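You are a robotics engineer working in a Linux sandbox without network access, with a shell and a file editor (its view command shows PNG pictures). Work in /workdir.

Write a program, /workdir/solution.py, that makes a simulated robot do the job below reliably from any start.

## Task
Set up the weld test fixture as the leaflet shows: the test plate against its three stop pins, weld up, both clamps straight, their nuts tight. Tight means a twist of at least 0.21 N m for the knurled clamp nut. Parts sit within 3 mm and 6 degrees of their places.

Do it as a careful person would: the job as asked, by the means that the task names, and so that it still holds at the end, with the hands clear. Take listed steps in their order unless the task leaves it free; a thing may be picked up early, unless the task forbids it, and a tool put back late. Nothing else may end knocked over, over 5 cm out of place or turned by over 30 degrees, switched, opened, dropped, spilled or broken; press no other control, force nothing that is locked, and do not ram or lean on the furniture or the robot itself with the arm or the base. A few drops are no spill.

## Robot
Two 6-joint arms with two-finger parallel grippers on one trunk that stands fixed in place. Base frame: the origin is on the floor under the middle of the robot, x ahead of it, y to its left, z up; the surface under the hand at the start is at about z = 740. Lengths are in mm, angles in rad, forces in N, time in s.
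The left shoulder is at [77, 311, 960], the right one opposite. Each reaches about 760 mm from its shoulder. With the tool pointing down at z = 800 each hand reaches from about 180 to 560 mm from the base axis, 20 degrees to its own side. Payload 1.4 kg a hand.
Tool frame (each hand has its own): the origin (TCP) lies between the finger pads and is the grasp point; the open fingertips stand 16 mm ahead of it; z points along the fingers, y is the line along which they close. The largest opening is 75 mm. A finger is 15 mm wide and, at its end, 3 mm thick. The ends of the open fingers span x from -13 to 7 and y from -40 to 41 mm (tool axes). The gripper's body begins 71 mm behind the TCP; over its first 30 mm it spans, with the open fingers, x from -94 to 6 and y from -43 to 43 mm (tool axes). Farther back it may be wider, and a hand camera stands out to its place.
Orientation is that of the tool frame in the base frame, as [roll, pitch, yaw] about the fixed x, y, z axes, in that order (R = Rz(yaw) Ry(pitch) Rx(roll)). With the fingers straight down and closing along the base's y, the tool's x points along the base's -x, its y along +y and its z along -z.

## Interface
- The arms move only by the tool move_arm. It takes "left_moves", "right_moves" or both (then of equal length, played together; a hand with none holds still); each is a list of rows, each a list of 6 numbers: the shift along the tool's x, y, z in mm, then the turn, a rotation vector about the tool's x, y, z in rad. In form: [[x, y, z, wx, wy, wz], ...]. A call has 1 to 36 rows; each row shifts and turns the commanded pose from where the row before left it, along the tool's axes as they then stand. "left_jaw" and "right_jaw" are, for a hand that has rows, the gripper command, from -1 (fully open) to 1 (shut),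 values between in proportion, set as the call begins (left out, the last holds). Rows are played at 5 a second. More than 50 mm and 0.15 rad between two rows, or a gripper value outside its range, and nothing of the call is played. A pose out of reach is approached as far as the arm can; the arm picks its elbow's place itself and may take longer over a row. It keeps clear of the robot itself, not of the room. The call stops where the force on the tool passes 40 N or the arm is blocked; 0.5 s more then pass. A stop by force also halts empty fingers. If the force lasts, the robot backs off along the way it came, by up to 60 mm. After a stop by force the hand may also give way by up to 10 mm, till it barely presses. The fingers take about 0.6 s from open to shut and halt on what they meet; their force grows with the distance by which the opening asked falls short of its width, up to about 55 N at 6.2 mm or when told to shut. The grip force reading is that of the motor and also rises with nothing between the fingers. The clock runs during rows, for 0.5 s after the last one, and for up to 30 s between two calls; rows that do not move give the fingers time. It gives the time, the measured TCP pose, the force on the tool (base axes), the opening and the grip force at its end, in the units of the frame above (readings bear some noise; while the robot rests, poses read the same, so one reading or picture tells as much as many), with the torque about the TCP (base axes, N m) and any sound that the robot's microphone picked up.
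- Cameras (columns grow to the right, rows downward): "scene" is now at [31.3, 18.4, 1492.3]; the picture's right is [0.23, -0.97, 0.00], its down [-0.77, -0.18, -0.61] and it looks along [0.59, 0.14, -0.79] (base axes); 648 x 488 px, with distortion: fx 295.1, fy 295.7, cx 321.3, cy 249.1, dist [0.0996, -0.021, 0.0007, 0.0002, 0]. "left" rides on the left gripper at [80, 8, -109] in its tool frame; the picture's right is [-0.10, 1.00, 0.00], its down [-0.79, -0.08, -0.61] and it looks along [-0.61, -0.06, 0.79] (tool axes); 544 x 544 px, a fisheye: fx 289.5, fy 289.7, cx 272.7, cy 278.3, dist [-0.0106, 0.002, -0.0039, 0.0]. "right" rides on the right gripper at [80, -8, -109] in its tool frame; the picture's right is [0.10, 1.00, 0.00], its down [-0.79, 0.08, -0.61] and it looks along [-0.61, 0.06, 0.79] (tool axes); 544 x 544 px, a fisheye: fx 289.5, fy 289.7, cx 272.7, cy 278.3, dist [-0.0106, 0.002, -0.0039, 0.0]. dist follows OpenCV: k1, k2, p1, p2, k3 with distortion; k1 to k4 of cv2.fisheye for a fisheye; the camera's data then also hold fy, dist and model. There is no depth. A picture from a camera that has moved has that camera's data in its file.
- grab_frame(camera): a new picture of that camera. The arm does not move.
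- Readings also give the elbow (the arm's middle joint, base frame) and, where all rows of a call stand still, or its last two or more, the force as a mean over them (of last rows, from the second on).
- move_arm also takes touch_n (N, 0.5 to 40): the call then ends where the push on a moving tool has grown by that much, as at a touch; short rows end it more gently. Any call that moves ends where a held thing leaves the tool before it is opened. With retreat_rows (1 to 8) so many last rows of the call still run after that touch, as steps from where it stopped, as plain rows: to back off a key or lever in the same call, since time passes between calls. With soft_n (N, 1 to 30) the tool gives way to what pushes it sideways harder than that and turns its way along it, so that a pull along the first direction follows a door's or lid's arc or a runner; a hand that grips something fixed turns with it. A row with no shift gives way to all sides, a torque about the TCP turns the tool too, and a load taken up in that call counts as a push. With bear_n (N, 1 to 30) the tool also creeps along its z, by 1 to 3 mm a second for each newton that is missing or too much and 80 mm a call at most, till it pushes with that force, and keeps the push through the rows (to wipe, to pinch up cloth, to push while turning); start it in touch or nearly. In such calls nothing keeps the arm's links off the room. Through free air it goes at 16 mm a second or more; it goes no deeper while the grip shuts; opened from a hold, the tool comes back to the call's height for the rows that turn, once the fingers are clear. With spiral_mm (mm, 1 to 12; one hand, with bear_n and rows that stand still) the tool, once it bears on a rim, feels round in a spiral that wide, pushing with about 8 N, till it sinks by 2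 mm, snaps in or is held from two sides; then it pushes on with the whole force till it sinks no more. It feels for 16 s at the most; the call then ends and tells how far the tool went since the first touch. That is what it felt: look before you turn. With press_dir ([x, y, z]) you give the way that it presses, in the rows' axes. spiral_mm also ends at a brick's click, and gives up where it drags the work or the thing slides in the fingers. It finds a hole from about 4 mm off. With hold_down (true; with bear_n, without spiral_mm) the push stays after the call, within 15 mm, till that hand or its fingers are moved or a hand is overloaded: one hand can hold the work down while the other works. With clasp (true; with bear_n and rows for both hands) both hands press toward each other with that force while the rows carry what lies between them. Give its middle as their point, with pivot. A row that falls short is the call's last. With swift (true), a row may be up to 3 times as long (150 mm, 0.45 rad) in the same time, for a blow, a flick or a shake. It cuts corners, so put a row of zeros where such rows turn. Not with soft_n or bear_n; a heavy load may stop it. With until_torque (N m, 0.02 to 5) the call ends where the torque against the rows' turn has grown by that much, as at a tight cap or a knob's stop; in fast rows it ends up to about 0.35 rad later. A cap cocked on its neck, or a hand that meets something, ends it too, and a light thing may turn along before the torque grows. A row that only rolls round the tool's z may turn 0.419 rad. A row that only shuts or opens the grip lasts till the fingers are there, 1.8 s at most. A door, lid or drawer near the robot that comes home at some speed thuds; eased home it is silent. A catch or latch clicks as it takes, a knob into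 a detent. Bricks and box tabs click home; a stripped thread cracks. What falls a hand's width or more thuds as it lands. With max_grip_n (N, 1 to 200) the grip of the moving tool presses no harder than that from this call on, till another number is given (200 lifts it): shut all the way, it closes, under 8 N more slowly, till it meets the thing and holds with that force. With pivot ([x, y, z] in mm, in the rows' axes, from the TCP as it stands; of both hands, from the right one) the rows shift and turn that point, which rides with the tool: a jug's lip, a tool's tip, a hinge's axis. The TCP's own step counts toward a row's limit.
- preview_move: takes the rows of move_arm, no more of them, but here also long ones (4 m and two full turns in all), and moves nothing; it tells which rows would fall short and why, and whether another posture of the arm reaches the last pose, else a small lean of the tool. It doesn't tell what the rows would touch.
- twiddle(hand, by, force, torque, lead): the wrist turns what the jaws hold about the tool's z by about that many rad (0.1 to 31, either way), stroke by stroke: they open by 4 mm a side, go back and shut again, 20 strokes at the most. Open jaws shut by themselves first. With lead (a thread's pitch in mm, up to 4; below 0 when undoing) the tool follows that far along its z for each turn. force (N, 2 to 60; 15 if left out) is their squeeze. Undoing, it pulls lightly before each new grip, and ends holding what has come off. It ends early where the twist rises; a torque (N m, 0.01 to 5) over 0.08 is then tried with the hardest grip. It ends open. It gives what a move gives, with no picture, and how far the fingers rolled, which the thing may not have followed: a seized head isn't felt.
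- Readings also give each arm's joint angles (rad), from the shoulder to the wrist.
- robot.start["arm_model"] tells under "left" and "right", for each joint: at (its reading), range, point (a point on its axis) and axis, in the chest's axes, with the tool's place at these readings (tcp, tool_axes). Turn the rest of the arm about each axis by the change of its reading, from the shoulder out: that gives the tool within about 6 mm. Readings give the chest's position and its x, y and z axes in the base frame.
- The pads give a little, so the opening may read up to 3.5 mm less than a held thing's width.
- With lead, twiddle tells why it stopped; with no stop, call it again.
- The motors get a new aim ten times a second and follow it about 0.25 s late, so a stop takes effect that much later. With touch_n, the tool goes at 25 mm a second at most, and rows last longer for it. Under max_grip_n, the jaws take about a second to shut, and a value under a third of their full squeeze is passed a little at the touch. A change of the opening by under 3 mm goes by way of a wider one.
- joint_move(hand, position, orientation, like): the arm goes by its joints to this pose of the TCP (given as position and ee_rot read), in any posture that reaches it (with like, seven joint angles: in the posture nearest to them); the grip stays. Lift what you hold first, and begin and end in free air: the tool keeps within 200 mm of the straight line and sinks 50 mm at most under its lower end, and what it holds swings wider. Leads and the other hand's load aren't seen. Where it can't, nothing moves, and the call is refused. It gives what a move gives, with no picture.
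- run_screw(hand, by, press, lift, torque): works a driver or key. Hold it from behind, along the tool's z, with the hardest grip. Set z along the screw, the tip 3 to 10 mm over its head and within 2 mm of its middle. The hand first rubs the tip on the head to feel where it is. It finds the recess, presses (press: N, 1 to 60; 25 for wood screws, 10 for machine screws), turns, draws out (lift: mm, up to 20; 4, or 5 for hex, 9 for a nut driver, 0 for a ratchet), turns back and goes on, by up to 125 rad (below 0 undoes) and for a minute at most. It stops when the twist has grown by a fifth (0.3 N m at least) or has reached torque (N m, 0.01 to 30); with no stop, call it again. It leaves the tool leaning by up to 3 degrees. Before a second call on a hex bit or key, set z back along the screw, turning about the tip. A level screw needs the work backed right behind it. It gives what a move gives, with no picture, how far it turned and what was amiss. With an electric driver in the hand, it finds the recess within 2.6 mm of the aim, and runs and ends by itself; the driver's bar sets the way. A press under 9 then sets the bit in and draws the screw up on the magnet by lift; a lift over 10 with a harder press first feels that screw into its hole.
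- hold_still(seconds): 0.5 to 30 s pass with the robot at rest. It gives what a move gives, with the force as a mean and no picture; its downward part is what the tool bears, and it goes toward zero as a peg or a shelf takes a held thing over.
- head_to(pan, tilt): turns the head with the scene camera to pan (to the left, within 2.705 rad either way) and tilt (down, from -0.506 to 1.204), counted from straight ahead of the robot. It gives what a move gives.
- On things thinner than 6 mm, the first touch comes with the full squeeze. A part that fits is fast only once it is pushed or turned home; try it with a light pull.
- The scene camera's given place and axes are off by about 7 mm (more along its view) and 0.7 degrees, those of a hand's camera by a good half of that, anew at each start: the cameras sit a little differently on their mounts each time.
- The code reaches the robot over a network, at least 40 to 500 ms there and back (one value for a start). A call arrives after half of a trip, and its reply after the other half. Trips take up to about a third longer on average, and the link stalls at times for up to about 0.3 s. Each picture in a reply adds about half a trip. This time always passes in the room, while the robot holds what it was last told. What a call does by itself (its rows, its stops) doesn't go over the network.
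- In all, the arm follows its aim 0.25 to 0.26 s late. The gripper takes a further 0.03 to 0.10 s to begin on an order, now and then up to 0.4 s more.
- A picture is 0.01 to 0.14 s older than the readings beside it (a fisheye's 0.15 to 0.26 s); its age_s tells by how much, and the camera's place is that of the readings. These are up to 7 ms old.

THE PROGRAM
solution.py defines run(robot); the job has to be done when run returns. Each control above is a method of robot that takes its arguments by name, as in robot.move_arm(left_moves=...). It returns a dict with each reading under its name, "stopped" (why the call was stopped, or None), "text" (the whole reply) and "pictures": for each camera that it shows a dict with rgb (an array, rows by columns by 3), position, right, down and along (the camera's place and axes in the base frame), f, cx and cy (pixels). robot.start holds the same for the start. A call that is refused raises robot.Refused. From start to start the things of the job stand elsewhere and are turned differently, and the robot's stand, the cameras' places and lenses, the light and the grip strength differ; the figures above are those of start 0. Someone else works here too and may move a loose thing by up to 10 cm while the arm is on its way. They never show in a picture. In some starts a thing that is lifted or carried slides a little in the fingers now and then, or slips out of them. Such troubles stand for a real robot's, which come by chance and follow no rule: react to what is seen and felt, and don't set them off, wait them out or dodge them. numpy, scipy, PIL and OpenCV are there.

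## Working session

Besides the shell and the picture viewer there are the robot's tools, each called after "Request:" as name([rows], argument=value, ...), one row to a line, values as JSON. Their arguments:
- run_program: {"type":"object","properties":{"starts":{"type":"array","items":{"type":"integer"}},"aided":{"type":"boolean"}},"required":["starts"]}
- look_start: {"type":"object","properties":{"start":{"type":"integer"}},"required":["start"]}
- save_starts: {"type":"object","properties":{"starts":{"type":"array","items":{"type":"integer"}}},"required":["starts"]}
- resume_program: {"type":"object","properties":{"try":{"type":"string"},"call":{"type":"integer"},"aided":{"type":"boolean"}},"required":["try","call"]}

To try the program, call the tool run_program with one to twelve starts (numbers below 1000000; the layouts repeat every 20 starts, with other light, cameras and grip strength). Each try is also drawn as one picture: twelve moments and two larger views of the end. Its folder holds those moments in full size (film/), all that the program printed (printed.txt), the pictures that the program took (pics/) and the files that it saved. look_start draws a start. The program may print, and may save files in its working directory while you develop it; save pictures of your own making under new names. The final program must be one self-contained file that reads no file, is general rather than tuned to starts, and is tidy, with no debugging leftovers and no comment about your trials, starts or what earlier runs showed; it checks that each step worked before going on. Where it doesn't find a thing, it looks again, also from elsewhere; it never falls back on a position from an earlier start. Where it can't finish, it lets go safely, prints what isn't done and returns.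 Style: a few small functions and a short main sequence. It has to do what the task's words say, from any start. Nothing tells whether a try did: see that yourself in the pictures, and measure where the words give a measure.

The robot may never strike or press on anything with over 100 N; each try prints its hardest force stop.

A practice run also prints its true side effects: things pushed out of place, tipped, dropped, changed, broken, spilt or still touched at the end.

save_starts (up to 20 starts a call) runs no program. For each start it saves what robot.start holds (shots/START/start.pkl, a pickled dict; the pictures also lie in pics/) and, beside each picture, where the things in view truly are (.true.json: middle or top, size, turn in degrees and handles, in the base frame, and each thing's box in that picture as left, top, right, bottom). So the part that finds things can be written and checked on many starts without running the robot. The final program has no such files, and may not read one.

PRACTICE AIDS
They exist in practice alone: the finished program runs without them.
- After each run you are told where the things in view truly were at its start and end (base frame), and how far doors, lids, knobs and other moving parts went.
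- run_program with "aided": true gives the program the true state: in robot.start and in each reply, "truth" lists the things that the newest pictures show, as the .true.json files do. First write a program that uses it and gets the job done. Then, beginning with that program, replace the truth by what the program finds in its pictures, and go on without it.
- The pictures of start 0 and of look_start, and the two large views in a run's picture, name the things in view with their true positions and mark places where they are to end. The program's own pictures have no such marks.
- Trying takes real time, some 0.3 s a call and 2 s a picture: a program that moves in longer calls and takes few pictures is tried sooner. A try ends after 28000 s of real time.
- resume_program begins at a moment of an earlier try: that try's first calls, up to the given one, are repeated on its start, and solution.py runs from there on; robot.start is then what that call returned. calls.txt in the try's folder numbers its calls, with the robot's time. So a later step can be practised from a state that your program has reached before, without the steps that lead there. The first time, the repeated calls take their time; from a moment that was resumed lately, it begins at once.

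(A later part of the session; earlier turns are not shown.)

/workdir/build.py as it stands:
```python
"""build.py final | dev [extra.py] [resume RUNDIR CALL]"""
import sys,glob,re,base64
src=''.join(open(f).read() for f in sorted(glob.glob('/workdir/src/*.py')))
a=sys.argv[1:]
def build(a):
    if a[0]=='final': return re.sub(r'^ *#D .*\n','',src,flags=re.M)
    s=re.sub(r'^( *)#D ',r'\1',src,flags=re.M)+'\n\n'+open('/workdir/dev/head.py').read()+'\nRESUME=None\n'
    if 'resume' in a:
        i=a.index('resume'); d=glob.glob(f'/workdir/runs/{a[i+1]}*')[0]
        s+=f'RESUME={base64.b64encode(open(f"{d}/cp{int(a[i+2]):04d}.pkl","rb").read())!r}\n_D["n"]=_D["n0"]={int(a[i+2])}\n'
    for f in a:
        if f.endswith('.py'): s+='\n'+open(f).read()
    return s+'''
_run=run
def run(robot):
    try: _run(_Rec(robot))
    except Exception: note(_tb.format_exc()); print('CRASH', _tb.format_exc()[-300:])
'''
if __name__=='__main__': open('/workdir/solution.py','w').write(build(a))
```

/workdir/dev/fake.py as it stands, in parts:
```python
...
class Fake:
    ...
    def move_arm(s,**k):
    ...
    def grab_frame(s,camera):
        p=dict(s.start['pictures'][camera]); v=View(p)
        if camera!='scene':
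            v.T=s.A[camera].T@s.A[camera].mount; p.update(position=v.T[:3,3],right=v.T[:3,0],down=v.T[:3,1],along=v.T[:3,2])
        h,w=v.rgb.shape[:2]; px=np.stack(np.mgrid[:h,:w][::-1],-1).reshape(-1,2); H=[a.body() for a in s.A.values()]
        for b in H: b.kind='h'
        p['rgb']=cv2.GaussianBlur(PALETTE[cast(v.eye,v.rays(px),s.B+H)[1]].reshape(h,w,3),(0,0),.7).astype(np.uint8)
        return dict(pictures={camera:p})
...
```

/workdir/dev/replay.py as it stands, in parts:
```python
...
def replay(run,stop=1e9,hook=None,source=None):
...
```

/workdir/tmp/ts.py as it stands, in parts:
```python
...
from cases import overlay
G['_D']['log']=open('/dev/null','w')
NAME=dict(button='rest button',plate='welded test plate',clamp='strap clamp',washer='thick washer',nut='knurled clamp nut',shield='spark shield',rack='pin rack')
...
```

```bash
cd /workdir && head -2 runs/033_start134/solution.py > tmp/rows.py && cat tmp/rows.py > solution.py && cat >> solution.py <<'EOF'
def show(robot,r):
    g=robot.grab_frame(camera="left")
    t=[t for t in g.get("truth",[]) if "plate" in t["name"]]
    print(r["time"], [r.get("left_" + k) for k in ("position", "ee_rot", "joint angles")], r["stopped"], [(x["centre"], x.get("yaw"), x.get("tilt")) for x in t])
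def run(robot):
    show(robot,robot.hold_still(seconds=.5))
    for a,b in ((0,4),(4,7),(7,10),(10,12)):
        show(robot,robot.move_arm(left_moves=ROWS[a:b]))
        for _ in range(3):
            show(robot,robot.hold_still(seconds=.5))
        print()
EOF
grep -n "resum" runs/033_start134/calls.txt | head -3; tail -14 runs/033_start134/calls.txt
```

```text
392 608.2 s move_arm
393 611.0 s move_arm
394 612.5 s move_arm
395 614.1 s move_arm
396 616.1 s move_arm
397 616.2 s grab_frame
398 617.8 s move_arm
399 617.9 s grab_frame
400 619.5 s move_arm
401 619.5 s grab_frame
402 620.7 s move_arm
403 620.7 s grab_frame
404 623.3 s hold_still
405 623.4 s grab_frame
```

Request:
resume_program(try="026_start134", call=395, aided=true)

```text
start 134: the program ran to its end; ended at 635 s after 34 calls; force stops 0; side effects: wf coupon is still touched; picture: runs/034_start134/film.png
truly, at the start (base frame, mm): rest button middle [404.0, 318.0, 763.0], turned -101.0 degrees; rest button middle [396.0, 276.0, 763.0], turned -101.0 degrees; rest button middle [387.0, 235.0, 763.0], turned -101.0 degrees; stop pin middle [379.0, 194.0, 767.0], turned -101.0 degrees; stop pin middle [453.0, 308.0, 767.0], turned -101.0 degrees; stop pin middle [445.0, 267.0, 767.0], turned -101.0 degrees; heel post middle [436.0, 225.0, 769.0], turned -101.0 degrees; heel post middle [428.0, 184.0, 769.0], turned -101.0 degrees; welded test plate middle [645.0, 221.0, 747.0], turned -63.0 degrees; strap clamp middle [477.0, -175.0, 746.0], turned -113.0 degrees; thick washer middle [575.0, -354.0, 744.0], turned -61.0 degrees; strap clamp middle [554.0, -235.0, 746.0], turned -85.0 degrees; thick washer middle [519.0, -343.0, 744.0], turned -97.0 degrees; spark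 shield middle [642.0, -272.0, 785.0], turned -84.0 degrees; knurled clamp nut middle [420.0, -269.0, 750.0], turned -10.0 degrees; knurled clamp nut middle [449.0, -359.0, 750.0], turned 22.0 degrees
truly, at the end (base frame, mm): rest button middle [557.0, 40.0, 763.0], turned -111.0 degrees; rest button middle [578.0, 0.0, 763.0], turned -120.0 degrees; rest button middle [557.0, -40.0, 763.0], turned -126.0 degrees; stop pin middle [547.0, 62.0, 767.0], turned -107.0 degrees; stop pin middle [598.0, 26.0, 767.0], turned -90.0 degrees; stop pin middle [599.0, -26.0, 767.0], turned -126.0 degrees; heel post middle [566.0, 106.0, 769.0], turned -144.0 degrees; heel post middle [566.0, -106.0, 769.0], turned -102.0 degrees; welded test plate middle [590.0, 97.0, 849.0], turned -78.0 degrees; strap clamp middle [477.0, -175.0, 746.0], turned -113.0 degrees; thick washer middle [575.0, -354.0, 744.0], turned -61.0 degrees; strap clamp middle [554.0, -235.0, 746.0], turned -85.0 degrees; thick washer middle [519.0, -343.0, 744.0], turned -97.0 degrees; spark shield middle [642.0, -272.0, 785.0], turned -84.0 degrees; knurled clamp nut middle [420.0, -269.0, 750.0], turned -10.0 degrees; knurled clamp nut middle [449.0, -359.0, 750.0], turned 22.0 degrees
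615.2 [[646.9, 232.7, 755.6], [-2.991, 0.803, 2.152], [-0.035, 1.494, 0.0, 0.351, 0.958, 0.815, -0.953]] None [([619.0, 222.0, 749.0], -62.0, 2)]
616.6 [[629.9, 234.2, 849.1], [-2.96, 0.782, 2.177], [-0.038, 1.326, 0.0, 0.314, 1.196, 0.82, -0.956]] None [([607.0, 222.0, 827.0], -62.0, 5)]
617.8 [[629.3, 234.2, 848.5], [-2.957, 0.78, 2.178], [-0.038, 1.328, 0.0, 0.311, 1.199, 0.82, -0.956]] None [([615.0, 222.0, 837.0], -62.0, 4)]
619.0 [[629.4, 234.2, 848.5], [-2.957, 0.78, 2.178], [-0.038, 1.328, 0.0, 0.311, 1.199, 0.82, -0.956]] None [([615.0, 222.0, 837.0], -62.0, 4)]
620.1 [[629.4, 234.2, 848.5], [-2.957, 0.78, 2.178], [-0.038, 1.33, 0.0, 0.311, 1.199, 0.82, -0.956]] None [([615.0, 222.0, 837.0], -62.0, 4)]

621.4 [[620.9, 185.9, 858.8], [-3.009, 0.791, 2.037], [0.051, 1.225, 0.0, 0.478, 1.117, 0.826, -0.984]] None [([591.0, 173.0, 835.0], -68.0, 4)]
622.5 [[618.9, 186.2, 857.5], [-2.992, 0.784, 2.049], [0.051, 1.234, 0.0, 0.464, 1.134, 0.826, -0.983]] None [([604.0, 173.0, 845.0], -68.0, 3)]
623.7 [[618.9, 186.2, 857.7], [-2.993, 0.784, 2.049], [0.051, 1.234, 0.0, 0.464, 1.134, 0.826, -0.983]] None [([604.0, 173.0, 846.0], -68.0, 3)]
624.9 [[618.9, 186.2, 857.7], [-2.993, 0.784, 2.049], [0.051, 1.234, 0.0, 0.464, 1.134, 0.826, -0.983]] None [([604.0, 173.0, 846.0], -68.0, 3)]

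626.1 [[610.3, 141.3, 859.3], [-3.037, 0.798, 1.916], [0.131, 1.208, 0.0, 0.511, 1.098, 0.824, -1.011]] None [([598.0, 127.0, 849.0], -74.0, 1)]
627.5 [[610.5, 141.2, 859.8], [-3.037, 0.798, 1.916], [0.131, 1.211, 0.0, 0.504, 1.101, 0.824, -1.011]] None [([597.0, 127.0, 849.0], -74.0, 1)]
628.6 [[610.6, 141.2, 859.8], [-3.039, 0.798, 1.916], [0.131, 1.211, 0.0, 0.503, 1.103, 0.824, -1.011]] None [([597.0, 127.0, 849.0], -74.0, 1)]
629.8 [[610.6, 141.2, 859.8], [-3.039, 0.798, 1.916], [0.131, 1.211, 0.0, 0.503, 1.103, 0.824, -1.011]] None [([598.0, 127.0, 849.0], -74.0, 1)]

631.0 [[598.2, 111.9, 858.4], [-3.053, 0.797, 1.838], [0.185, 1.171, 0.0, 0.588, 1.061, 0.824, -1.028]] None [([585.0, 98.0, 843.0], -78.0, 2)]
632.1 [[598.8, 112.2, 858.8], [-3.056, 0.799, 1.836], [0.185, 1.175, 0.0, 0.579, 1.063, 0.824, -1.028]] None [([590.0, 97.0, 849.0], -78.0, 1)]
633.3 [[598.9, 112.2, 858.9], [-3.056, 0.799, 1.836], [0.185, 1.175, 0.0, 0.579, 1.063, 0.824, -1.028]] None [([590.0, 97.0, 849.0], -78.0, 1)]
634.5 [[598.9, 112.2, 859.0], [-3.056, 0.799, 1.836], [0.185, 1.175, 0.0, 0.579, 1.063, 0.824, -1.028]] None [([590.0, 97.0, 849.0], -78.0, 1)]
```

```bash
cd /workdir && cat tmp/rows.py > solution.py && cat >> solution.py <<'EOF'
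import numpy as np
def show(robot,r):
    g=robot.grab_frame(camera="left")
    t=[t for t in g.get("truth",[]) if "plate" in t["name"]]
    print(r["time"], [r.get("left_" + k) for k in ("position", "joint angles")], r["stopped"], [((np.array(x["centre"])-r["left_position"]).round().tolist(), x.get("tilt")) for x in t])
def slow(rows,k):
    return [(np.array(r)/k).tolist() for r in rows for _ in range(k)]
def run(robot):
    show(robot,robot.hold_still(seconds=.5))
    show(robot,robot.hold_still(seconds=1))
    for a,b in ((0,4),(4,7)):
        show(robot,robot.move_arm(left_moves=slow(ROWS[a:b],3)))
        show(robot,robot.hold_still(seconds=1))
        print()
    from scipy.spatial.transform import Rotation
    for d,n in (((0,0,60),3),((-40,0,0),2),((-40,0,0),2),((0,0,75),3),((0,0,-75),3),((40,0,0),2),((40,0,0),2)):
        r=robot.hold_still(seconds=.5)
        R=Rotation.from_euler("xyz",r["left_ee_rot"]).as_matrix()
        print(d)
        show(robot,robot.move_arm(left_moves=[[*(R.T@np.array(d)/n),0,0,0]]*n))
        show(robot,robot.hold_still(seconds=1))
EOF
```

```text
(no output)
```

Request:
resume_program(try="026_start134", call=395, aided=true)

```text
start 134: the program ran to its end; ended at 653 s after 47 calls; force stops 0; side effects: wf coupon is still touched; picture: runs/035_start134/film.png
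truly, at the start (base frame, mm): rest button middle [404.0, 318.0, 763.0], turned -101.0 degrees; rest button middle [396.0, 276.0, 763.0], turned -101.0 degrees; rest button middle [387.0, 235.0, 763.0], turned -101.0 degrees; stop pin middle [379.0, 194.0, 767.0], turned -101.0 degrees; stop pin middle [453.0, 308.0, 767.0], turned -101.0 degrees; stop pin middle [445.0, 267.0, 767.0], turned -101.0 degrees; heel post middle [436.0, 225.0, 769.0], turned -101.0 degrees; heel post middle [428.0, 184.0, 769.0], turned -101.0 degrees; welded test plate middle [645.0, 221.0, 747.0], turned -63.0 degrees; strap clamp middle [477.0, -175.0, 746.0], turned -113.0 degrees; thick washer middle [575.0, -354.0, 744.0], turned -61.0 degrees; strap clamp middle [554.0, -235.0, 746.0], turned -85.0 degrees; thick washer middle [519.0, -343.0, 744.0], turned -97.0 degrees; spark shield middle [642.0, -272.0, 785.0], turned -84.0 degrees; knurled clamp nut middle [420.0, -269.0, 750.0], turned -10.0 degrees; knurled clamp nut middle [449.0, -359.0, 750.0], turned 22.0 degrees
truly, at the end (base frame, mm): rest button middle [557.0, 40.0, 763.0], turned -111.0 degrees; rest button middle [578.0, 0.0, 763.0], turned -120.0 degrees; rest button middle [557.0, -40.0, 763.0], turned -126.0 degrees; stop pin middle [547.0, 62.0, 767.0], turned -107.0 degrees; stop pin middle [598.0, 26.0, 767.0], turned -90.0 degrees; stop pin middle [599.0, -26.0, 767.0], turned -126.0 degrees; heel post middle [566.0, 106.0, 769.0], turned -144.0 degrees; heel post middle [566.0, -106.0, 769.0], turned -102.0 degrees; welded test plate middle [645.0, 172.0, 941.0], turned -68.0 degrees; strap clamp middle [477.0, -175.0, 746.0], turned -113.0 degrees; thick washer middle [575.0, -354.0, 744.0],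 turned -61.0 degrees; strap clamp middle [554.0, -235.0, 746.0], turned -85.0 degrees; thick washer middle [519.0, -343.0, 744.0], turned -97.0 degrees; spark shield middle [642.0, -272.0, 785.0], turned -84.0 degrees; knurled clamp nut middle [420.0, -269.0, 750.0], turned -10.0 degrees; knurled clamp nut middle [449.0, -359.0, 750.0], turned 22.0 degrees
615.2 [[646.9, 232.7, 755.6], [-0.035, 1.494, 0.0, 0.351, 0.958, 0.815, -0.953]] None [([-28.0, -11.0, -7.0], 2)]
616.8 [[646.9, 232.7, 755.5], [-0.035, 1.494, 0.0, 0.353, 0.958, 0.815, -0.955]] None [([-28.0, -11.0, -6.0], 2)]
619.9 [[631.6, 233.9, 849.2], [-0.037, 1.332, 0.0, 0.304, 1.192, 0.822, -0.953]] None [([-20.0, -12.0, -22.0], 5)]
621.6 [[629.7, 233.9, 847.3], [-0.037, 1.337, 0.0, 0.298, 1.201, 0.822, -0.953]] None [([-8.0, -11.0, -10.0], 4)]

624.2 [[618.8, 187.7, 858.0], [0.047, 1.262, 0.0, 0.405, 1.173, 0.827, -0.979]] None [([-25.0, -11.0, -18.0], 4)]
625.9 [[619.9, 187.5, 859.1], [0.047, 1.257, 0.0, 0.412, 1.164, 0.827, -0.979]] None [([-21.0, -10.0, -13.0], 3)]

(0, 0, 60)
628.4 [[621.1, 188.7, 881.0], [0.045, 1.281, 0.0, 0.276, 1.255, 0.829, -0.983]] None [([-11.0, -12.0, -21.0], 3)]
630.0 [[624.3, 188.1, 881.6], [0.047, 1.285, 0.0, 0.271, 1.241, 0.829, -0.981]] None [([-27.0, -11.0, -67.0], 12)]
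(-40, 0, 0)
632.2 [[580.3, 190.2, 880.4], [0.047, 0.895, 0.0, 1.025, 0.895, 0.827, -0.988]] None [([-29.0, -11.0, -39.0], 7)]
633.8 [[578.7, 190.2, 878.8], [0.047, 0.901, 0.0, 1.019, 0.906, 0.827, -0.988]] None [([1.0, -12.0, -8.0], 2)]
(-40, 0, 0)
636.0 [[537.8, 189.4, 875.6], [0.052, 0.724, 0.0, 1.342, 0.764, 0.827, -0.979]] None [([1.0, -12.0, -9.0], 3)]
637.6 [[537.5, 189.4, 875.1], [0.052, 0.724, 0.0, 1.344, 0.764, 0.827, -0.979]] None [([2.0, -12.0, -8.0], 3)]
(0, 0, 75)
640.0 [[534.8, 192.3, 947.1], [0.047, 0.672, 0.0, 1.143, 1.025, 0.827, -0.984]] None [([1.0, -15.0, -8.0], 3)]
641.6 [[534.8, 192.2, 947.4], [0.047, 0.672, 0.0, 1.141, 1.025, 0.827, -0.984]] None [([1.0, -15.0, -8.0], 3)]
(0, 0, -75)
644.0 [[535.9, 188.7, 875.9], [0.054, 0.716, 0.0, 1.358, 0.757, 0.827, -0.977]] None [([2.0, -13.0, -8.0], 3)]
645.6 [[536.0, 188.9, 874.8], [0.054, 0.717, 0.0, 1.356, 0.757, 0.827, -0.979]] None [([2.0, -13.0, -7.0], 3)]
(40, 0, 0)
647.7 [[578.3, 188.3, 878.9], [0.051, 0.904, 0.0, 1.014, 0.909, 0.827, -0.979]] None [([1.0, -14.0, -8.0], 2)]
649.4 [[577.8, 188.4, 878.4], [0.051, 0.902, 0.0, 1.016, 0.909, 0.827, -0.979]] None [([1.0, -14.0, -7.0], 3)]
(40, 0, 0)
651.5 [[613.7, 187.6, 873.8], [0.049, 1.257, 0.0, 0.351, 1.243, 0.829, -0.977]] None [([22.0, -15.0, 15.0], 1)]
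653.2 [[606.9, 187.8, 869.9], [0.049, 1.276, 0.0, 0.321, 1.286, 0.829, -0.976]] None [([38.0, -16.0, 70.0], 8)]
```

```bash
cd /workdir && python3 build.py final && cat tmp/el.py; cat dev/replay.py | head -60; cat src/jj_shield.py
```

```text
import sys; sys.path.insert(0,'/workdir/dev')
from replay import *
import re,collections
rows=[]; low=collections.defaultdict(list)
for d in sorted(glob.glob('/workdir/runs/02[0-7]_start*')):
    if not os.path.exists(d+'/replies.pkl'): continue
    R=records(d); i=-1; at={}; last=None
    L=open(d+'/log.txt').read()
    steps=[(int(a),b) for a,b in re.findall(r'^(\d+) STEP (\w+)',L,re.M)]
    def step(i): return ([b for a,b in steps if a<i] or ['survey'])[-1]
    for n,k,r in R:
        i+=1+(r.get('extra',0) if isinstance(r,dict) else 0)
        if isinstance(r,dict) and 'left_position' in r: last=r
        at[i]=last
        if n=='move_arm' and isinstance(r,dict):
            s='left' if 'left_moves' in k else 'right'
            if r[s+'_joint angles'][3]<.53: low[d[14:],s,step(i)].append(r[s+'_joint angles'][3])
    for m in re.finditer(r'^(\d+)   look (\w+) [\d.]+/\d+ \[(.*)\]',L,re.M):
        c=np.array(m[3].split(),float); q=at[int(m[1])][m[2]+'_joint angles']; rows.append((d[14:],int(m[1]),m[2],step(int(m[1])),q,c))
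rows=[r for r in rows if r[3]!='survey']
el=np.array([r[4][3] for r in rows]); e=np.array([np.linalg.norm(r[5][:3]) for r in rows])
for lo,hi in zip((0,.4,.5,.55,.6,.65,.7,.8,1,1.3),(.4,.5,.55,.6,.65,.7,.8,1,1.3,3.1)):
    m=(el>=lo)&(el<hi); print(lo,hi,m.sum(),np.percentile(e[m],[50,90,99,100]).round(1))
for r in rows:
    if np.linalg.norm(r[5][:3])>6: print(*r[:5],r[5].round(1))
for k,v in low.items(): print(*k,len(v),min(v))
"""Replays a run offline.  replay.py RUN [cur] [from to] : draws the fits between those calls into tmp/a.png"""
import sys,glob,pickle,cv2,numpy as np,os
sys.path.insert(0,'/workdir')
def records(d):
    R=[]
    with open(d+'/replies.pkl','rb') as f:
        while True:
            try: R.append(pickle.load(f))
            except EOFError: return R
class End(BaseException): pass
class Replay:
    class Refused(Exception): pass
    def __init__(s,d,g,stop=1e9):
        s.R=records(d); s.d=d; s.i=0; s.g=g; s.stop=stop; s.start=s.R[0][2]
        s.pics=sorted(glob.glob(d+'/pics/*.png'),key=lambda p:int(os.path.basename(p).split('_')[0]))
        for c,p in s.start['pictures'].items(): p['rgb']=s.pic(c)
    def pic(s,c):
        p=next(p for p in s.pics if p.endswith(c+'.png')); s.pics.remove(p); return cv2.imread(p)[...,::-1].copy()
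    def __getattr__(s,name):
        def call(**k):
            s.i+=1; s.g['_D']['n']+=1
            if s.i>=len(s.R) or s.g['_D']['n']>s.stop: raise End
            n,k0,r=s.R[s.i]
            if n!=name or set(k)!=set(k0): print('DIVERGED at',s.g['_D']['n'],name,n); raise End
            if isinstance(r,str): raise s.Refused(r)
            for c,p in r['pictures'].items(): p['rgb']=s.pic(c)
            s.g['_D']['n']+=r.get('extra',0)
            return r
        return call
def rundir(r): return glob.glob(f'/workdir/runs/{r}')[0] if glob.glob(f'/workdir/runs/{r}') else glob.glob(f'/workdir/runs/{r}*')[0]
def replay(run,stop=1e9,hook=None,source=None):
    d=rundir(run); g={'__name__':'sol'}; exec(source or open(d+'/solution.py').read(),g)
    g['_D'].update(replay=True,logname='/workdir/tmp/replay.log')
    if hook: hook(g)
    try: g['_run'](Replay(d,g,stop))
    except (End,Exception) as e:
        tb=e.__traceback__; g['frames']={}
        while tb: g['frames'][tb.tb_frame.f_code.co_name]=tb.tb_frame.f_locals; tb=tb.tb_next
    return g
def draw(view,e,agree,size=320):
    lo,hi=e.pixels.min(0),e.pixels.max(0); c=(lo+hi)/2; w=max((hi-lo).max()*1.3,70); sc=size/w
    M=np.array([[sc,0,size/2-c[0]*sc],[0,sc,size/2-c[1]*sc]]); im=cv2.warpAffine((view.rgb.clip(0)/255)**.75*255,M,(size,size),flags=cv2.INTER_CUBIC).clip(0,255).astype(np.uint8)
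    for p,a in zip(e.pixels,agree): cv2.circle(im,tuple(np.round((M@np.r_[p,1])*16).astype(int)),18,(0,255,0) if a else (255,0,0),-1,cv2.LINE_AA,4)
    return np.ascontiguousarray(im[::-1,::-1] if view.fisheye else im)
def sheet(ims,cols=4):
    while len(ims)%cols: ims.append(ims[0]*0)
    cv2.imwrite('/workdir/tmp/a.png',np.vstack([np.hstack(ims[i:i+cols]) for i in range(0,len(ims),cols)])[...,::-1])
if __name__=='__main__':
    a=sys.argv[2:]; lo,hi=int(a[0]),int(a[1]); ims=[]
    def hook(g):
        def fitted(fit,views,bodies,cam):
            if g['_D']['n']>=lo and (cam==('cam' in a) or 'all' in a) and hasattr(fit,'sets'):
                k=0
                for e in fit.sets:
                    if len(e.pixels): im=draw(e.view,e,fit.agree[k:k+len(e.pixels)]); cv2.putText(im,'%d %.2f'%(g['_D']['n'],fit.share),(5,20),0,.6,(255,255,0),2); ims.append(im)
                    k+=len(e.pixels)
        g['fitted']=fitted
    replay(sys.argv[1],hi,hook); sheet(ims[:16])
# ---------------------------------------------------------------- the shield and its stand

SHIELD_GRIP, SHIELD_ENDS = np.array([-58., 0., 58.]), np.array([(-75., 0, 0), (75., 0, 0)])
SHIELD_HOLDS = pinching(SHIELD_GRIP, 0, np.arange(45, 79, 3) * DEG)


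def grip_shield(cell, part, onward=0.):
    """Shuts the wide-open jaws on one end of the shield, which turns it as far as reach demands; gives its stand."""
    arm, (flip, turn) = cell.right, grid((0, np.pi), np.arange(-45, 46, 2) * DEG)
    pivots = np.minimum(31 / np.tan(np.abs(turn)) - 75, 20)
    starts = np.array([flat(yaw=f) @ turned(np.eye(4), UP * t, np.array([x, 0, 0])) for f, t, x in zip(flip, turn, pivots)])
    cost = effort(cell, arm, plumb(part.T) @ starts[:, None] @ SHIELD_HOLDS, 75, cell.without(part))
    cost += (turn[:, None] / .22) ** 2 + onward
    start, hold = np.unravel_index(cost.argmin(), cost.shape)
    #D note("  shield plan %.1f turn %.0f" % (cost.min(), turn[start] / DEG), ht(plumb(part.T) @ starts[start] @ SHIELD_HOLDS[hold]))
    if cost.min() > 2 * HARD or not upright(part):
        raise Trouble("the shield cannot be gripped as it lies")
    stand = next((b for b in cell.things if b.kind == "stand" and norm(b.T[:2, 3] - part.T[:2, 3]) < 45), None)
    grip(cell, arm, part, starts[start] @ SHIELD_HOLDS[hold], 75, (WIDTH["shield"], 10))
    arm.grip = inv(SHIELD_HOLDS[hold])
    arm.estimate()
    if stand:
        cell.displaced.setdefault(stand, stand.T)
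        stand.T = flat(*part.T[:2, 3], stand.T[2, 3], yaw_of(part.T))
    return stand


def drag_stand(cell, stand, liking):
    """Slides the stand by the gripped shield, by the best-liked shift that room and reach allow."""
    arm, things = cell.right, cell.without(stand, cell.right.held)
    rim = at_height(apply(stand.T, stand.solids[0].points)[:, :2], BENCH_Z + 4)

    def merit(shift):
        room = gap(np.vstack(np.linspace(rim, rim + shift, 7)[1:]), things)
        return liking(shift) + 5 * min(room, 8) - min(effort(cell, arm, shifted(arm.T, shift), 10, things), 99)

    shift = max(grid(range(-120, 121, 10), range(-120, 121, 15), [0]).T, key=merit)
    arm.reach(shifted(arm.T, shift))
    #D note("  DRAG", shift, arm.held.T[:2, 3] - stand.T[:2, 3], arm.force)
    stand.T = flat(*arm.held.T[:2, 3], stand.T[2, 3], yaw_of(arm.held.T))


def make_room(cell, part):
    """Slides the shield aside with its stand if it bars the hand's way to the part, or its view; tells whether it did."""
    shield = next(b for b in cell.things if b.kind == "shield")
    if not shield.holder or norm(shield.middle - part.middle) > 200:
        return False
    pair, points = together(cell, shield), patch_of(part.middle - 6 * UP, part.solids[0].radius)
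    _, arm, tool, opening = best_of(rough_holds(cell, part, cell.without(part, *pair)))

    def freedom(shift):
        shifts, eye = shift + at_height(circle(8, sides=4), 0), (raised(tool, 20) @ arm.mount)[:3, 3]
        hidden = np.mean([cast(eye - s, unit(points - eye), pair)[0] < norm(points - eye) for s in shifts])
        return min(cell.clearance(arm, shifted(tool, -shifts), opening, pair, floor=0).min(), 5) - 30 * hidden

    #D note("  freedom %.1f" % freedom(np.zeros(3)))
    if freedom(np.zeros(3)) > -14:
        return False
    drag_stand(cell, grip_shield(cell, shield), lambda shift: freedom(shift) - norm(shift) / 20)
    let_go(cell.right, 20)
    shield.T, shield.holder = raised(pair[-1].T, -14), pair[-1]
    return True


def take_shield(cell, part, onward):
    """Lifts the shield out, leaving the stand where the push that turns it back will bring it home."""
    stand = grip_shield(cell, part, onward)
    if stand:
        home = cell.displaced[stand]
        way = home[:3, 3] - stand.T[:3, 3] - (35 * abs(turn_from(home, stand)), 0, 0)
        drag_stand(cell, stand, lambda shift: -max(norm(shift - way), 12) / 3 - norm(shift) / 20)
    lift(cell.right, 30)


def straddling(cell, part, seat):
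    """The right hand's pose, and its opening, in which the fingers loosely hold the seated shield plumb."""
    turn, tilt = grid(np.arange(0, 46, 2) * DEG, np.arange(56, 80, 3) * DEG)
    tools = pinching(apply(seat, SHIELD_GRIP + 5 * UP - np.outer(np.tan(turn), (0, 6.5, 0))), yaw_of(seat) - turn, tilt)
    cost = effort(cell, cell.right, tools, 16, cell.without(part)) + 8 * turn
    #D note("  straddle", cost.min(), ht(tools[cost.argmin()]))
    return tools[cost.argmin()], 4.5 + 16 * np.tan(turn[cost.argmin()])


def lodge(cell, arm, goal):
    """Feels the leaning shield's lower edge into the slot's mouth, right corner first; tells whether the slot holds it."""
    part, axes, corners = arm.held, cell.fixture.T[:3, :3], apply(goal, SHIELD_ENDS)
    landing, aim, pull, skew = np.array([3.5, 7.]), np.array([2., 7., 5.]), 5., 0.

    def go(step, pitch=4., yaw=-.7, press=2.):
        lag = reached() - aim
        press += .3 * max(lag[0], 0) + max(reached()[2], 0)
        aim[:] += (*step, np.clip(lag[2] - press, max(-2, -9 - aim[2]), 0))
        T = shifted(turned(goal, axes @ (pitch, 0, yaw + skew) * DEG, corners[0]), axes @ aim)
        arm.move(T @ inv(arm.grip), step=2, turn=.01, free=False)
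        #D note("  lodge", aim, pitch, yaw, "->", reached(), tw(goal, part.T)[3:], arm.force)

    def reached():
        return (apply(part.T, SHIELD_ENDS[0]) - corners[0]) @ axes

    def seen():
        """How far the sheet is behind the slot at its right and its left end, and how far to the left of its place."""
        measure(cell, arm, 1.)
        slot = apply(inv(part.T), corners)
        #D note("     seen", slot[:, 1], "%.1f" % -slot[:, 0].mean(), "depth", slot[:, 2])
        return *slot[:, 1], -slot[:, 0].mean()

    go((0, 0), press=-np.inf)
    seen()
    for _ in range(5):  # down onto the rail behind the slot
        go(.6 * (landing - reached()[:2]))
    right, left, along = seen()
    while right > 1.6 and aim[0] > -20:  # back until the corner is in the slot
        go((-2.5, 0))
        right, left, along = seen()
    for _ in range(4):  # along to the slot's end, and rocking the other corner down
        if abs(right) > 2.2 or along < -2.5:
            break
        go((-3 - aim[0], 0), press=3.5)
        go((0, 0), press=3.5)
        go((0, -pull - aim[1]))
        for pitch, yaw in ((3, 0), (2, -.7), (1.5, 1), (.5, -.7), (0, 1), (0, 0)):
            go((0, .4), pitch, yaw)
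        right, left, along = seen()
        if abs(right) < 1.8 and abs(left) < 2.5 and -2.5 < along < .6:
            return True
        pull, skew = pull + max(along + 1, 0), skew + .4 * left
    return False


def stances(seat):
    """The ways in which the shield may stand: in its slot, with one or both ends on the rail, or beside the rail."""
    twists = [(0, 0, 0, lean, 0, 0) for lean in (0, -.04, .04, -.085, .085)]
    twists += [(x, 0, z, lean, pitch, 0) for x, z, pitch in ((0, RAIL_TOP, 0), (3, 6.3, -.085), (-3, 6.3, .085)) for lean in (-.04, .04)]
    twists += [(0, 12 * side, 0, lean * side, 0, 0) for side in (1, -1) for lean in (.05, .17)]
    return [nudged(seat, twist) for twist in np.array(twists)]


def yellow_cover(view, scene, poses):
    """For each pose of the shield, by how much yellow outweighs the other colours within its outline."""
    shields = [make("shield", T) for T in poses]
    corners = view.project(np.vstack([apply(shield.T, shield.solids[0].corners) for shield in shields])).astype(int)
    pixels = grid(*map(range, corners.min(0), corners.max(0) + 1, (1, 3))).T.astype(int)
    pixels = pixels[view.shows(pixels)]
    rays, (red, green, blue) = view.rays(pixels), view.rgb[pixels[:, 1], pixels[:, 0]].T
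    yellow, depth = np.clip(6 * (np.minimum(red, green) - blue) / (red + 15) - 1.8, -1, 1), cast(view.eye, rays, scene + view.hands)[0]
    return np.array([yellow @ (cast(view.eye, rays, [shield])[0] < depth) for shield in shields])


def sighted(cell, part, seat):
    """Looks how the shield stands at the rail: where its lower corners are, and which of them are in the slot."""
    views = [cell.look(arm) for arm in cell.arms]
    inspect(cell, part, stances(seat), 2., 2., views)
    ends = apply(inv(seat) @ part.T, SHIELD_ENDS)
    inside = np.all(np.abs(ends[:, 1:]) < 6, 1)
    #D note("  ends", ends.ravel(), tw(seat, part.T))
    if inside.all():  # the slot leaves it little else than to lean
        poses = [turned(seat, seat[:3, 0] * lean, apply(seat, 6 * UP)) for lean in np.arange(-7, 7.1, .2) * DEG]
        part.T = poses[np.argmax(sum(yellow_cover(view, cell.without(part), poses) for view in views))]
        #D note("  leans %.1f" % (twist_between(seat, part.T)[3] / DEG))
    return ends, inside


def tip_up(cell, arm, seat):
    """Tips the lodged shield upright between the loosened fingers; if it does not sink into the slot, grips it again."""
    part, lodged, foot, arm.held = arm.held, arm.T, arm.held.T[:3, 3], None
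    tool, opening = straddling(cell, part, seat)
    arm.move(lodged, step=2, free=False)
    arm.set_jaws(opening + 2)
    arm.move(tool, step=2, turn=.02, free=False)
    #D note("  uprighted", tw(tool, arm.T), arm.force)
    with contextlib.suppress(Lost):
        if sighted(cell, part, seat)[1].any():
            return True
        lodged = shifted(lodged, part.T[:3, 3] - foot)
    arm.move(lodged, step=2, turn=.02, free=False)
    arm.held = part
    arm.set_jaws(0)
    return False


def set_shield(cell, part, seat):
    """Lodges the shield in the slot, leaning as far as reach demands, and lets it sink in."""
    arm, leans = cell.right, np.arange(4, 36, 2) * DEG
    goals = np.array([raised(seat, RAIL_TOP) @ pose(rot((-lean, 0, 0))) for lean in leans])
    if not arm.held:
        take_shield(cell, part, np.min(effort(cell, arm, goals @ SHIELD_HOLDS[:, None], 16, cell.without(part)) + leans * 12, 1))
    goal = goals[np.argmin(effort(cell, arm, goals @ inv(arm.grip), 16, cell.without(part)) + leans * 12)]
    #D note("  lean", tw(seat, goal))
    hover(cell, arm, goal, 12)
    if not (lodge(cell, arm, goal) and tip_up(cell, arm, seat)):
        lift(arm, goal[2, 3] + 25 - part.T[2, 3])
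        raise Trouble("the shield has missed its slot")


def come_over(cell, part, astride, opening):
    """Brings the right hand over the shield's end, from where it looks along the sheet."""
    cell.travel(cell.right, raised(astride, 32), opening + 20)
    watch(cell, cell.right, part)
    cell.look(cell.right)


def seat_shield(cell, part, seat):
    """Pushes the shield along while an end rides on the rail, and stands it plumb with the fingers astride it."""
    arm, (astride, opening), balance = cell.right, straddling(cell, part, seat), 1.1 * DEG
    tool = astride if norm(arm.T[:3, 3] - astride[:3, 3]) < 15 else None
    if tool is None:
        come_over(cell, part, astride, opening)
    for attempt in range(30):
        ends, inside = sighted(cell, part, seat)
        riding, lean = inside @ (1, -1), twist_between(seat, part.T)[3]
        if not inside.any():
            break
        if tool is not None:
            tool = shifted(tool, seat[:3, 1] * np.clip(50 * (lean - balance), -2.5, 2.5))
            if riding or abs(lean - balance) < (.7 + .02 * attempt) * DEG or abs(seat[:3, 1] @ (tool - astride)[:3, 3]) > 10:
                let_go(arm, 18)
                tool = None
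            else:
                arm.move(tool, step=1, free=False)
        elif riding:
            push(cell, part, (76 * riding, -5, 30), yaw_of(cell.fixture.T) - riding * np.pi / 2, abs(ends[:, 0].mean()) + 4,
                 riding * np.array([70, 80, 90]))
            come_over(cell, part, astride, opening)
        elif abs(lean) < 2.7 * DEG:
            return
        else:
            balance = np.clip(balance - np.sign(lean) * .5 * DEG, -1.5 * DEG, 2 * DEG)
            come_over(cell, part, astride, opening)
            tool = arm.reach(astride)
            arm.set_jaws(opening + 2)
    raise Trouble("the shield does not stand plumb in its slot")


def turn_back(cell, stand, home):
    """Pushes the shield's stand round again if the grip on the shield has turned it much."""
    guesses = [stand.T, home]
    for _ in range(4):
        inspect(cell, stand, guesses, 8., views=[look_closely(cell, patch_of(stand.T[:3, 3], 80))])
        turn, side = turn_from(home, stand), -np.sign(stand.T[0, 1])
        #D note("  STAND", tw(home, stand.T))
        if abs(turn) < 18 * DEG:
            return
        end = side * np.sign(turn)
        push(cell, stand, (72 * end, 22 * side, -6), yaw_of(stand.T) - side * np.pi / 2 - turn / 3, 115 * (abs(turn) - .15))
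        guesses = [turned(stand.T, -UP * turn * share, apply(stand.T, (-40 * end, 0, 0))) for share in (.25, .5, .75, 1)]
    raise Trouble("the shield's stand is still turned")
```

```bash
cd /workdir && export OMP_NUM_THREADS=1 OPENBLAS_NUM_THREADS=1 && python3 tmp/el.py 2>&1 | cut -c1-170 | tail -90
```

```text
0 0.4 9 [ 1.3  6.4 18.6 20. ]
0.4 0.5 9 [ 2.2  8.2 16.1 16.9]
0.5 0.55 11 [ 1.2  2.8  9.9 10.7]
0.55 0.6 100 [0.7 3.  4.8 7.7]
0.6 0.65 178 [0.9 2.4 3.7 5. ]
0.65 0.7 386 [0.8 1.8 4.  5.1]
0.7 0.8 1538 [0.6 1.7 3.1 7.2]
0.8 1 1794 [0.6 1.4 2.7 3.4]
1 1.3 1726 [0.1 1.2 2.2 3.3]
1.3 3.1 5141 [0.5 1.4 2.4 3.8]
021_start87 124 right button [0.117, 1.108, 0.0, 0.553, 0.963, 0.684, -1.037] [-7.3 -1.7 -1.7  0.1 -0.  -0.1]
023_start33 76 right shield [0.281, 1.201, 0.0, 0.745, 0.382, 0.646, -1.127] [-6.8 -1.6 -1.7 -0.1 -0.1 -0.1]
024_start103 897 right shield [0.243, 1.424, 0.0, 0.419, 0.489, 0.489, -0.714] [-5.9 -1.1  0.3  0.1 -0.1 -0.1]
025_start114 319 left plate [-0.026, 1.34, 0.0, 0.466, 0.96, 0.801, -0.932] [-16.6  -2.9  -1.7   0.2   0.1  -0.2]
025_start114 325 left plate [-0.028, 1.517, 0.0, 0.265, 0.948, 0.785, -0.925] [19.5  3.8  1.9  0.   0.2  0.1]
027_start134 317 left plate [-0.04, 1.297, 0.0, 0.546, 0.944, 0.799, -0.958] [-10.3  -2.8  -0.9   0.1   0.   -0.1]
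020_start60 right clamp 5 0.312
020_start61 right shield 5 0.457
020_start64 right shield 6 0.38
020_start65 left plate 3 0.506
020_start65 right shield 4 0.257
020_start67 left post 1 0.529
020_start67 right shield 5 0.393
020_start76 left plate 4 0.499
020_start79 left plate 3 0.473
020_start79 right shield 1 0.457
021_start93 right shield 1 0.499
021_start94 left plate 11 0.262
021_start95 right shield 1 0.508
021_start99 right clamp 8 0.318
021_start99 right shield 5 0.295
022_start39 right shield 6 0.288
022_start60 right shield 12 0.281
022_start61 right shield 4 0.419
022_start92 right shield 1 0.483
023_start33 right shield 1 0.527
023_start64 right shield 6 0.323
023_start79 right shield 4 0.337
024_start100 right clamp 1 0.508
024_start103 right shield 7 0.389
024_start104 left plate 8 0.442
024_start105 left post 10 0.267
024_start105 left plate 5 0.471
024_start107 left post 2 0.478
024_start110 right post 8 0.312
024_start110 left plate 2 0.499
025_start114 left plate 2 0.265
025_start120 right clamp 1 0.503
025_start120 right shield 5 0.464
025_start124 left post 1 0.517
027_start134 left plate 3 0.377
027_start134 right shield 1 0.518
```

```bash
cd /workdir && cat > tmp/el2.py <<'EOF'
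import sys; sys.path.insert(0,'/workdir/dev')
from replay import *
import traceback
def hook(g):
    old=g['Arm'].play
    def play(self,rows,*a,**k):
        try: old(self,rows,*a,**k)
        finally:
            c,r=(g['inverse'](T,self.sign) for T in (self.command,self.reading))
            if min(c[0][2],r[0][2])<.55: print(sys.argv[1],g['_D']['n'],self.side,'cmd %.2f (%.2f) read %.2f'%(c[0][2],c[1],r[0][2]),[f.name for f in traceback.extract_stack()][-5:-1],flush=True)
    g['Arm'].play=play
    g['_D']['logname']='/dev/null'
replay(sys.argv[1],hook=hook)
EOF
export OMP_NUM_THREADS=1 OPENBLAS_NUM_THREADS=1; nproc; for r in 024_start105 024_start110 024_start103 024_start104 025_start120 023_start64 023_start79; do timeout 560 python3 tmp/el2.py $r > tmp/el2_$r.txt 2>&1 & done; wait; cat tmp/el2_*.txt | cut -c1-150
```

```text
1
023_start64 58 right cmd 0.24 (-0.30) read 0.38 ['grip', 'travel', 'follow', 'move']
023_start64 61 right cmd 0.26 (-0.28) read 0.35 ['take_shield', 'grip_shield', 'grip', 'move']
023_start64 62 right cmd 0.24 (-0.30) read 0.35 ['grip_shield', 'grip', 'reach', 'move']
023_start64 63 right cmd 0.24 (-0.30) read 0.37 ['grip_shield', 'grip', 'reach', 'move']
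023_start64 64 right cmd 0.27 (-0.27) read 0.35 ['grip_shield', 'grip', 'reach', 'move']
023_start64 65 right cmd 0.27 (-0.27) read 0.28 ['take_shield', 'grip_shield', 'grip', 'set_jaws']
The fixture is set up.
023_start79 55 right cmd 0.57 (0.03) read 0.55 ['grip', 'travel', 'follow', 'move']
023_start79 59 right cmd 0.24 (-0.30) read 0.32 ['grip', 'travel', 'follow', 'move']
023_start79 63 right cmd 0.40 (-0.14) read 0.38 ['take_shield', 'grip_shield', 'grip', 'move']
023_start79 64 right cmd 0.42 (-0.12) read 0.39 ['grip_shield', 'grip', 'reach', 'move']
023_start79 65 right cmd 0.42 (-0.12) read 0.40 ['take_shield', 'grip_shield', 'grip', 'set_jaws']
The fixture is set up.
Trying again: the nut is not where it was.
024_start103 888 right cmd 0.54 (0.00) read 0.53 ['assemble', 'do_step', 'seat_shield', 'move']
024_start103 893 right cmd 0.45 (-0.09) read 0.42 ['assemble', 'do_step', 'seat_shield', 'move']
024_start103 898 right cmd 0.39 (-0.15) read 0.39 ['assemble', 'do_step', 'seat_shield', 'move']
024_start103 902 right cmd 0.39 (-0.15) read 0.39 ['assemble', 'do_step', 'seat_shield', 'move']
024_start103 906 right cmd 0.40 (-0.14) read 0.40 ['assemble', 'do_step', 'seat_shield', 'move']
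024_start103 910 right cmd 0.39 (-0.15) read 0.39 ['assemble', 'do_step', 'seat_shield', 'move']
Trying again: the shield does not stand plumb in its slot.
024_start103 915 right cmd 0.39 (-0.15) read 0.40 ['recover', 'free_hands', 'let_go', 'set_jaws']
024_start103 916 right cmd 0.38 (-0.16) read 0.38 ['recover', 'free_hands', 'let_go', 'move']
024_start104 322 left cmd 0.52 (-0.02) read 0.54 ['grip', 'travel', 'follow', 'move']
024_start104 325 left cmd 0.45 (-0.09) read 0.50 ['bring', 'dislodge', 'grip', 'move']
024_start104 326 left cmd 0.46 (-0.08) read 0.51 ['dislodge', 'grip', 'reach', 'move']
024_start104 327 left cmd 0.46 (-0.08) read 0.47 ['bring', 'dislodge', 'grip', 'set_jaws']
024_start104 328 left cmd 0.45 (-0.09) read 0.45 ['bring', 'dislodge', 'lift', 'move']
024_start104 329 left cmd 0.45 (-0.09) read 0.47 ['dislodge', 'lift', 'let_go', 'set_jaws']
024_start104 330 left cmd 0.43 (-0.11) read 0.43 ['dislodge', 'lift', 'let_go', 'move']
Trying again: the plate is caught.
024_start104 331 left cmd 0.43 (-0.11) read 0.44 ['recover', 'free_hands', 'let_go', 'set_jaws']
024_start104 332 left cmd 0.49 (-0.05) read 0.49 ['recover', 'free_hands', 'let_go', 'move']
024_start104 939 right cmd 0.55 (0.01) read 0.64 ['do_step', 'seat_shield', 'let_go', 'move']
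024_start104 944 right cmd 0.55 (0.01) read 0.58 ['look_closely', 'travel', 'ready_jaws', 'set_jaws']
The fixture is set up.
Trying again: the post is not where it was.
024_start105 294 left cmd 0.40 (-0.14) read 0.43 ['set_round', 'mate', 'steady', 'move']
024_start105 299 left cmd 0.25 (-0.29) read 0.32 ['set_round', 'mate', 'rub', 'move']
024_start105 300 left cmd 0.38 (-0.16) read 0.24 ['set_round', 'mate', 'rub', 'move']
024_start105 301 left cmd 0.45 (-0.09) read 0.42 ['set_round', 'mate', 'rub', 'move']
024_start105 302 left cmd 0.46 (-0.08) read 0.48 ['set_round', 'mate', 'rub', 'move']
024_start105 303 left cmd 0.25 (-0.29) read 0.37 ['set_round', 'mate', 'rub', 'move']
024_start105 304 left cmd 0.25 (-0.29) read 0.26 ['set_round', 'mate', 'let_go', 'set_jaws']
024_start105 305 left cmd 0.24 (-0.30) read 0.31 ['set_round', 'mate', 'let_go', 'move']
024_start105 310 left cmd 0.24 (-0.30) read 0.29 ['grip', 'travel', 'ready_jaws', 'move']
024_start105 311 left cmd 0.28 (-0.26) read 0.31 ['grip', 'travel', 'ready_jaws', 'set_jaws']
024_start105 353 left cmd 0.49 (-0.05) read 0.47 ['bring', 'dislodge', 'grip', 'move']
024_start105 354 left cmd 0.51 (-0.03) read 0.49 ['dislodge', 'grip', 'reach', 'move']
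024_start105 355 left cmd 0.49 (-0.05) read 0.47 ['dislodge', 'grip', 'reach', 'move']
Trying again: the plate is not where it was.
024_start105 358 left cmd 0.56 (0.02) read 0.51 ['recover', 'free_hands', 'let_go', 'set_jaws']
024_start105 359 left cmd 0.46 (-0.08) read 0.50 ['recover', 'free_hands', 'let_go', 'move']
024_start110 238 right cmd 0.47 (-0.07) read 0.47 ['grip', 'travel', 'follow', 'move']
024_start110 241 right cmd 0.41 (-0.13) read 0.44 ['grip', 'travel', 'follow', 'move']
024_start110 244 right cmd 0.24 (-0.30) read 0.31 ['set_round', 'bring', 'grip', 'move']
024_start110 245 right cmd 0.24 (-0.30) read 0.37 ['bring', 'grip', 'reach', 'move']
024_start110 246 right cmd 0.24 (-0.30) read 0.33 ['bring', 'grip', 'reach', 'move']
024_start110 247 right cmd 0.24 (-0.30) read 0.37 ['bring', 'grip', 'reach', 'move']
024_start110 248 right cmd 0.24 (-0.30) read 0.34 ['set_round', 'bring', 'grip', 'set_jaws']
024_start110 249 right cmd 0.37 (-0.17) read 0.39 ['set_round', 'bring', 'lift', 'move']
024_start110 353 left cmd 0.71 (0.17) read 0.51 ['set_plate', 'set_down', 'let_go', 'move']
024_start110 358 left cmd 0.71 (0.17) read 0.50 ['push', 'travel', 'ready_jaws', 'set_jaws']
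024_start110 821 right cmd 0.56 (0.02) read 0.53 ['grip', 'travel', 'follow', 'move']
025_start120 506 right cmd 0.55 (0.01) read 0.57 ['bring', 'dislodge', 'grip', 'move']
025_start120 509 right cmd 0.52 (-0.02) read 0.50 ['bring', 'dislodge', 'lift', 'move']
025_start120 886 right cmd 0.56 (0.02) read 0.54 ['set_shield', 'lodge', 'go', 'move']
025_start120 887 right cmd 0.52 (-0.02) read 0.50 ['set_shield', 'lodge', 'go', 'move']
025_start120 888 right cmd 0.50 (-0.04) read 0.46 ['set_shield', 'lodge', 'go', 'move']
025_start120 889 right cmd 0.52 (-0.02) read 0.49 ['set_shield', 'lodge', 'go', 'move']
025_start120 890 right cmd 0.51 (-0.03) read 0.46 ['set_shield', 'lodge', 'go', 'move']
025_start120 902 right cmd 0.58 (0.04) read 0.54 ['set_shield', 'lodge', 'go', 'move']
025_start120 908 right cmd 0.56 (0.02) read 0.53 ['do_step', 'set_shield', 'tip_up', 'move']
025_start120 909 right cmd 0.56 (0.02) read 0.51 ['do_step', 'set_shield', 'tip_up', 'set_jaws']
The fixture is set up.
```

```bash
cd /workdir && cat dev/head.py | head -120; ls runs/027_start134 runs/025_start114 | grep cp
```

```text
# ---- development harness
import pickle as _pickle, time as _time, os as _os, traceback as _tb
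np.set_printoptions(suppress=True, precision=1, linewidth=200)
U6 = np.array([1, 1, 1, 57.3, 57.3, 57.3])
_D = dict(n=0, log=None, cell=None)
def note(*a):
    if _D['log'] is None: _D['log'] = open(_D.get('logname', 'log.txt'), 'w')
    print(_D['n'], *a, file=_D['log'], flush=True)
def tw(A, B):
    "world shift and turn (deg) from A to B"
    return np.r_[B[:3, 3] - A[:3, 3], rotvec(B[:3, :3] @ A[:3, :3].T) * 57.3]
def fitted(fit, views, bodies, of_camera): pass
def inject(robot, name, k): pass
class _Rec:
    def __init__(s, robot):
        s.r, s.start, s.Refused, s.f = robot, robot.start, robot.Refused, open('replies.pkl', 'wb')
        s.dump('start', {}, robot.start)
    def dump(s, name, k, reply):
        if isinstance(reply, dict):
            reply = dict(reply, pictures={c: dict(p, rgb=None) for c, p in reply.get('pictures', {}).items()})
        _pickle.dump((name, k, reply), s.f); s.f.flush()
    def __getattr__(s, name):
        def call(**k):
            _D['n'] += 1
            try: reply = inject(s.r, name, k) or getattr(s.r, name)(**k)
            except s.Refused as e:
                s.dump(name, k, str(e)); note('REFUSED', name, e); raise
            s.dump(name, k, reply)
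            if reply.get('stopped'): note('STOPPED', reply['stopped'])
            for l in reply.get('text', '').split('\n'):
                if 'sound' in l.lower() or 'heard' in l.lower(): note('SOUND', l)
            return reply
        return call
class _P(_pickle.Pickler):
    def persistent_id(s, o):
        if type(o).__name__ in ('_Rec', 'Replay'): return ('robot',)
        if isinstance(o, type) and globals().get(o.__name__) is o and o.__name__ != 'Rotation': return ('class', o.__name__)
        if isinstance(o, Solid): return ('solid',)
def checkpoint(cell, tag, **extra):
    note('CHECKPOINT', tag)
    if not _D.get('replay'):
        with open('cp%04d.pkl' % _D['n'], 'wb') as f: _P(f).dump((cell, extra))
def restore(robot, data):
    import io, base64
    class U(_pickle.Unpickler):
        def persistent_load(s, k): return robot if k[0] == 'robot' else globals()[k[1]] if k[0] == 'class' else None
    cell, extra = U(io.BytesIO(base64.b64decode(data))).load()
    for b in cell.things: b.solids, b.patches = map(list, SHAPES[b.kind])
    return cell, extra
def ht(T):
    "pinch point, heading and tilt of a tool pose"
    return '%s h%.0f t%.0f' % (apply(T, PINCH).round().astype(int), np.arctan2(T[1, 2], T[0, 2]) * 57.3, np.arccos(-.99999 * T[2, 2]) * 57.3)
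TEST = False
cp0055.pkl
cp0084.pkl
cp0113.pkl
cp0144.pkl
cp0185.pkl
cp0217.pkl
cp0251.pkl
cp0282.pkl
cp0313.pkl
cp0438.pkl
cp0504.pkl
cp0545.pkl
cp0577.pkl
cp0608.pkl
cp0715.pkl
cp0849.pkl
cp0935.pkl
cp0056.pkl
cp0085.pkl
cp0115.pkl
cp0145.pkl
cp0176.pkl
cp0217.pkl
cp0249.pkl
cp0280.pkl
cp0311.pkl
cp0433.pkl
cp0499.pkl
cp0542.pkl
cp0574.pkl
cp0605.pkl
cp0715.pkl
cp0818.pkl
cp0914.pkl
```

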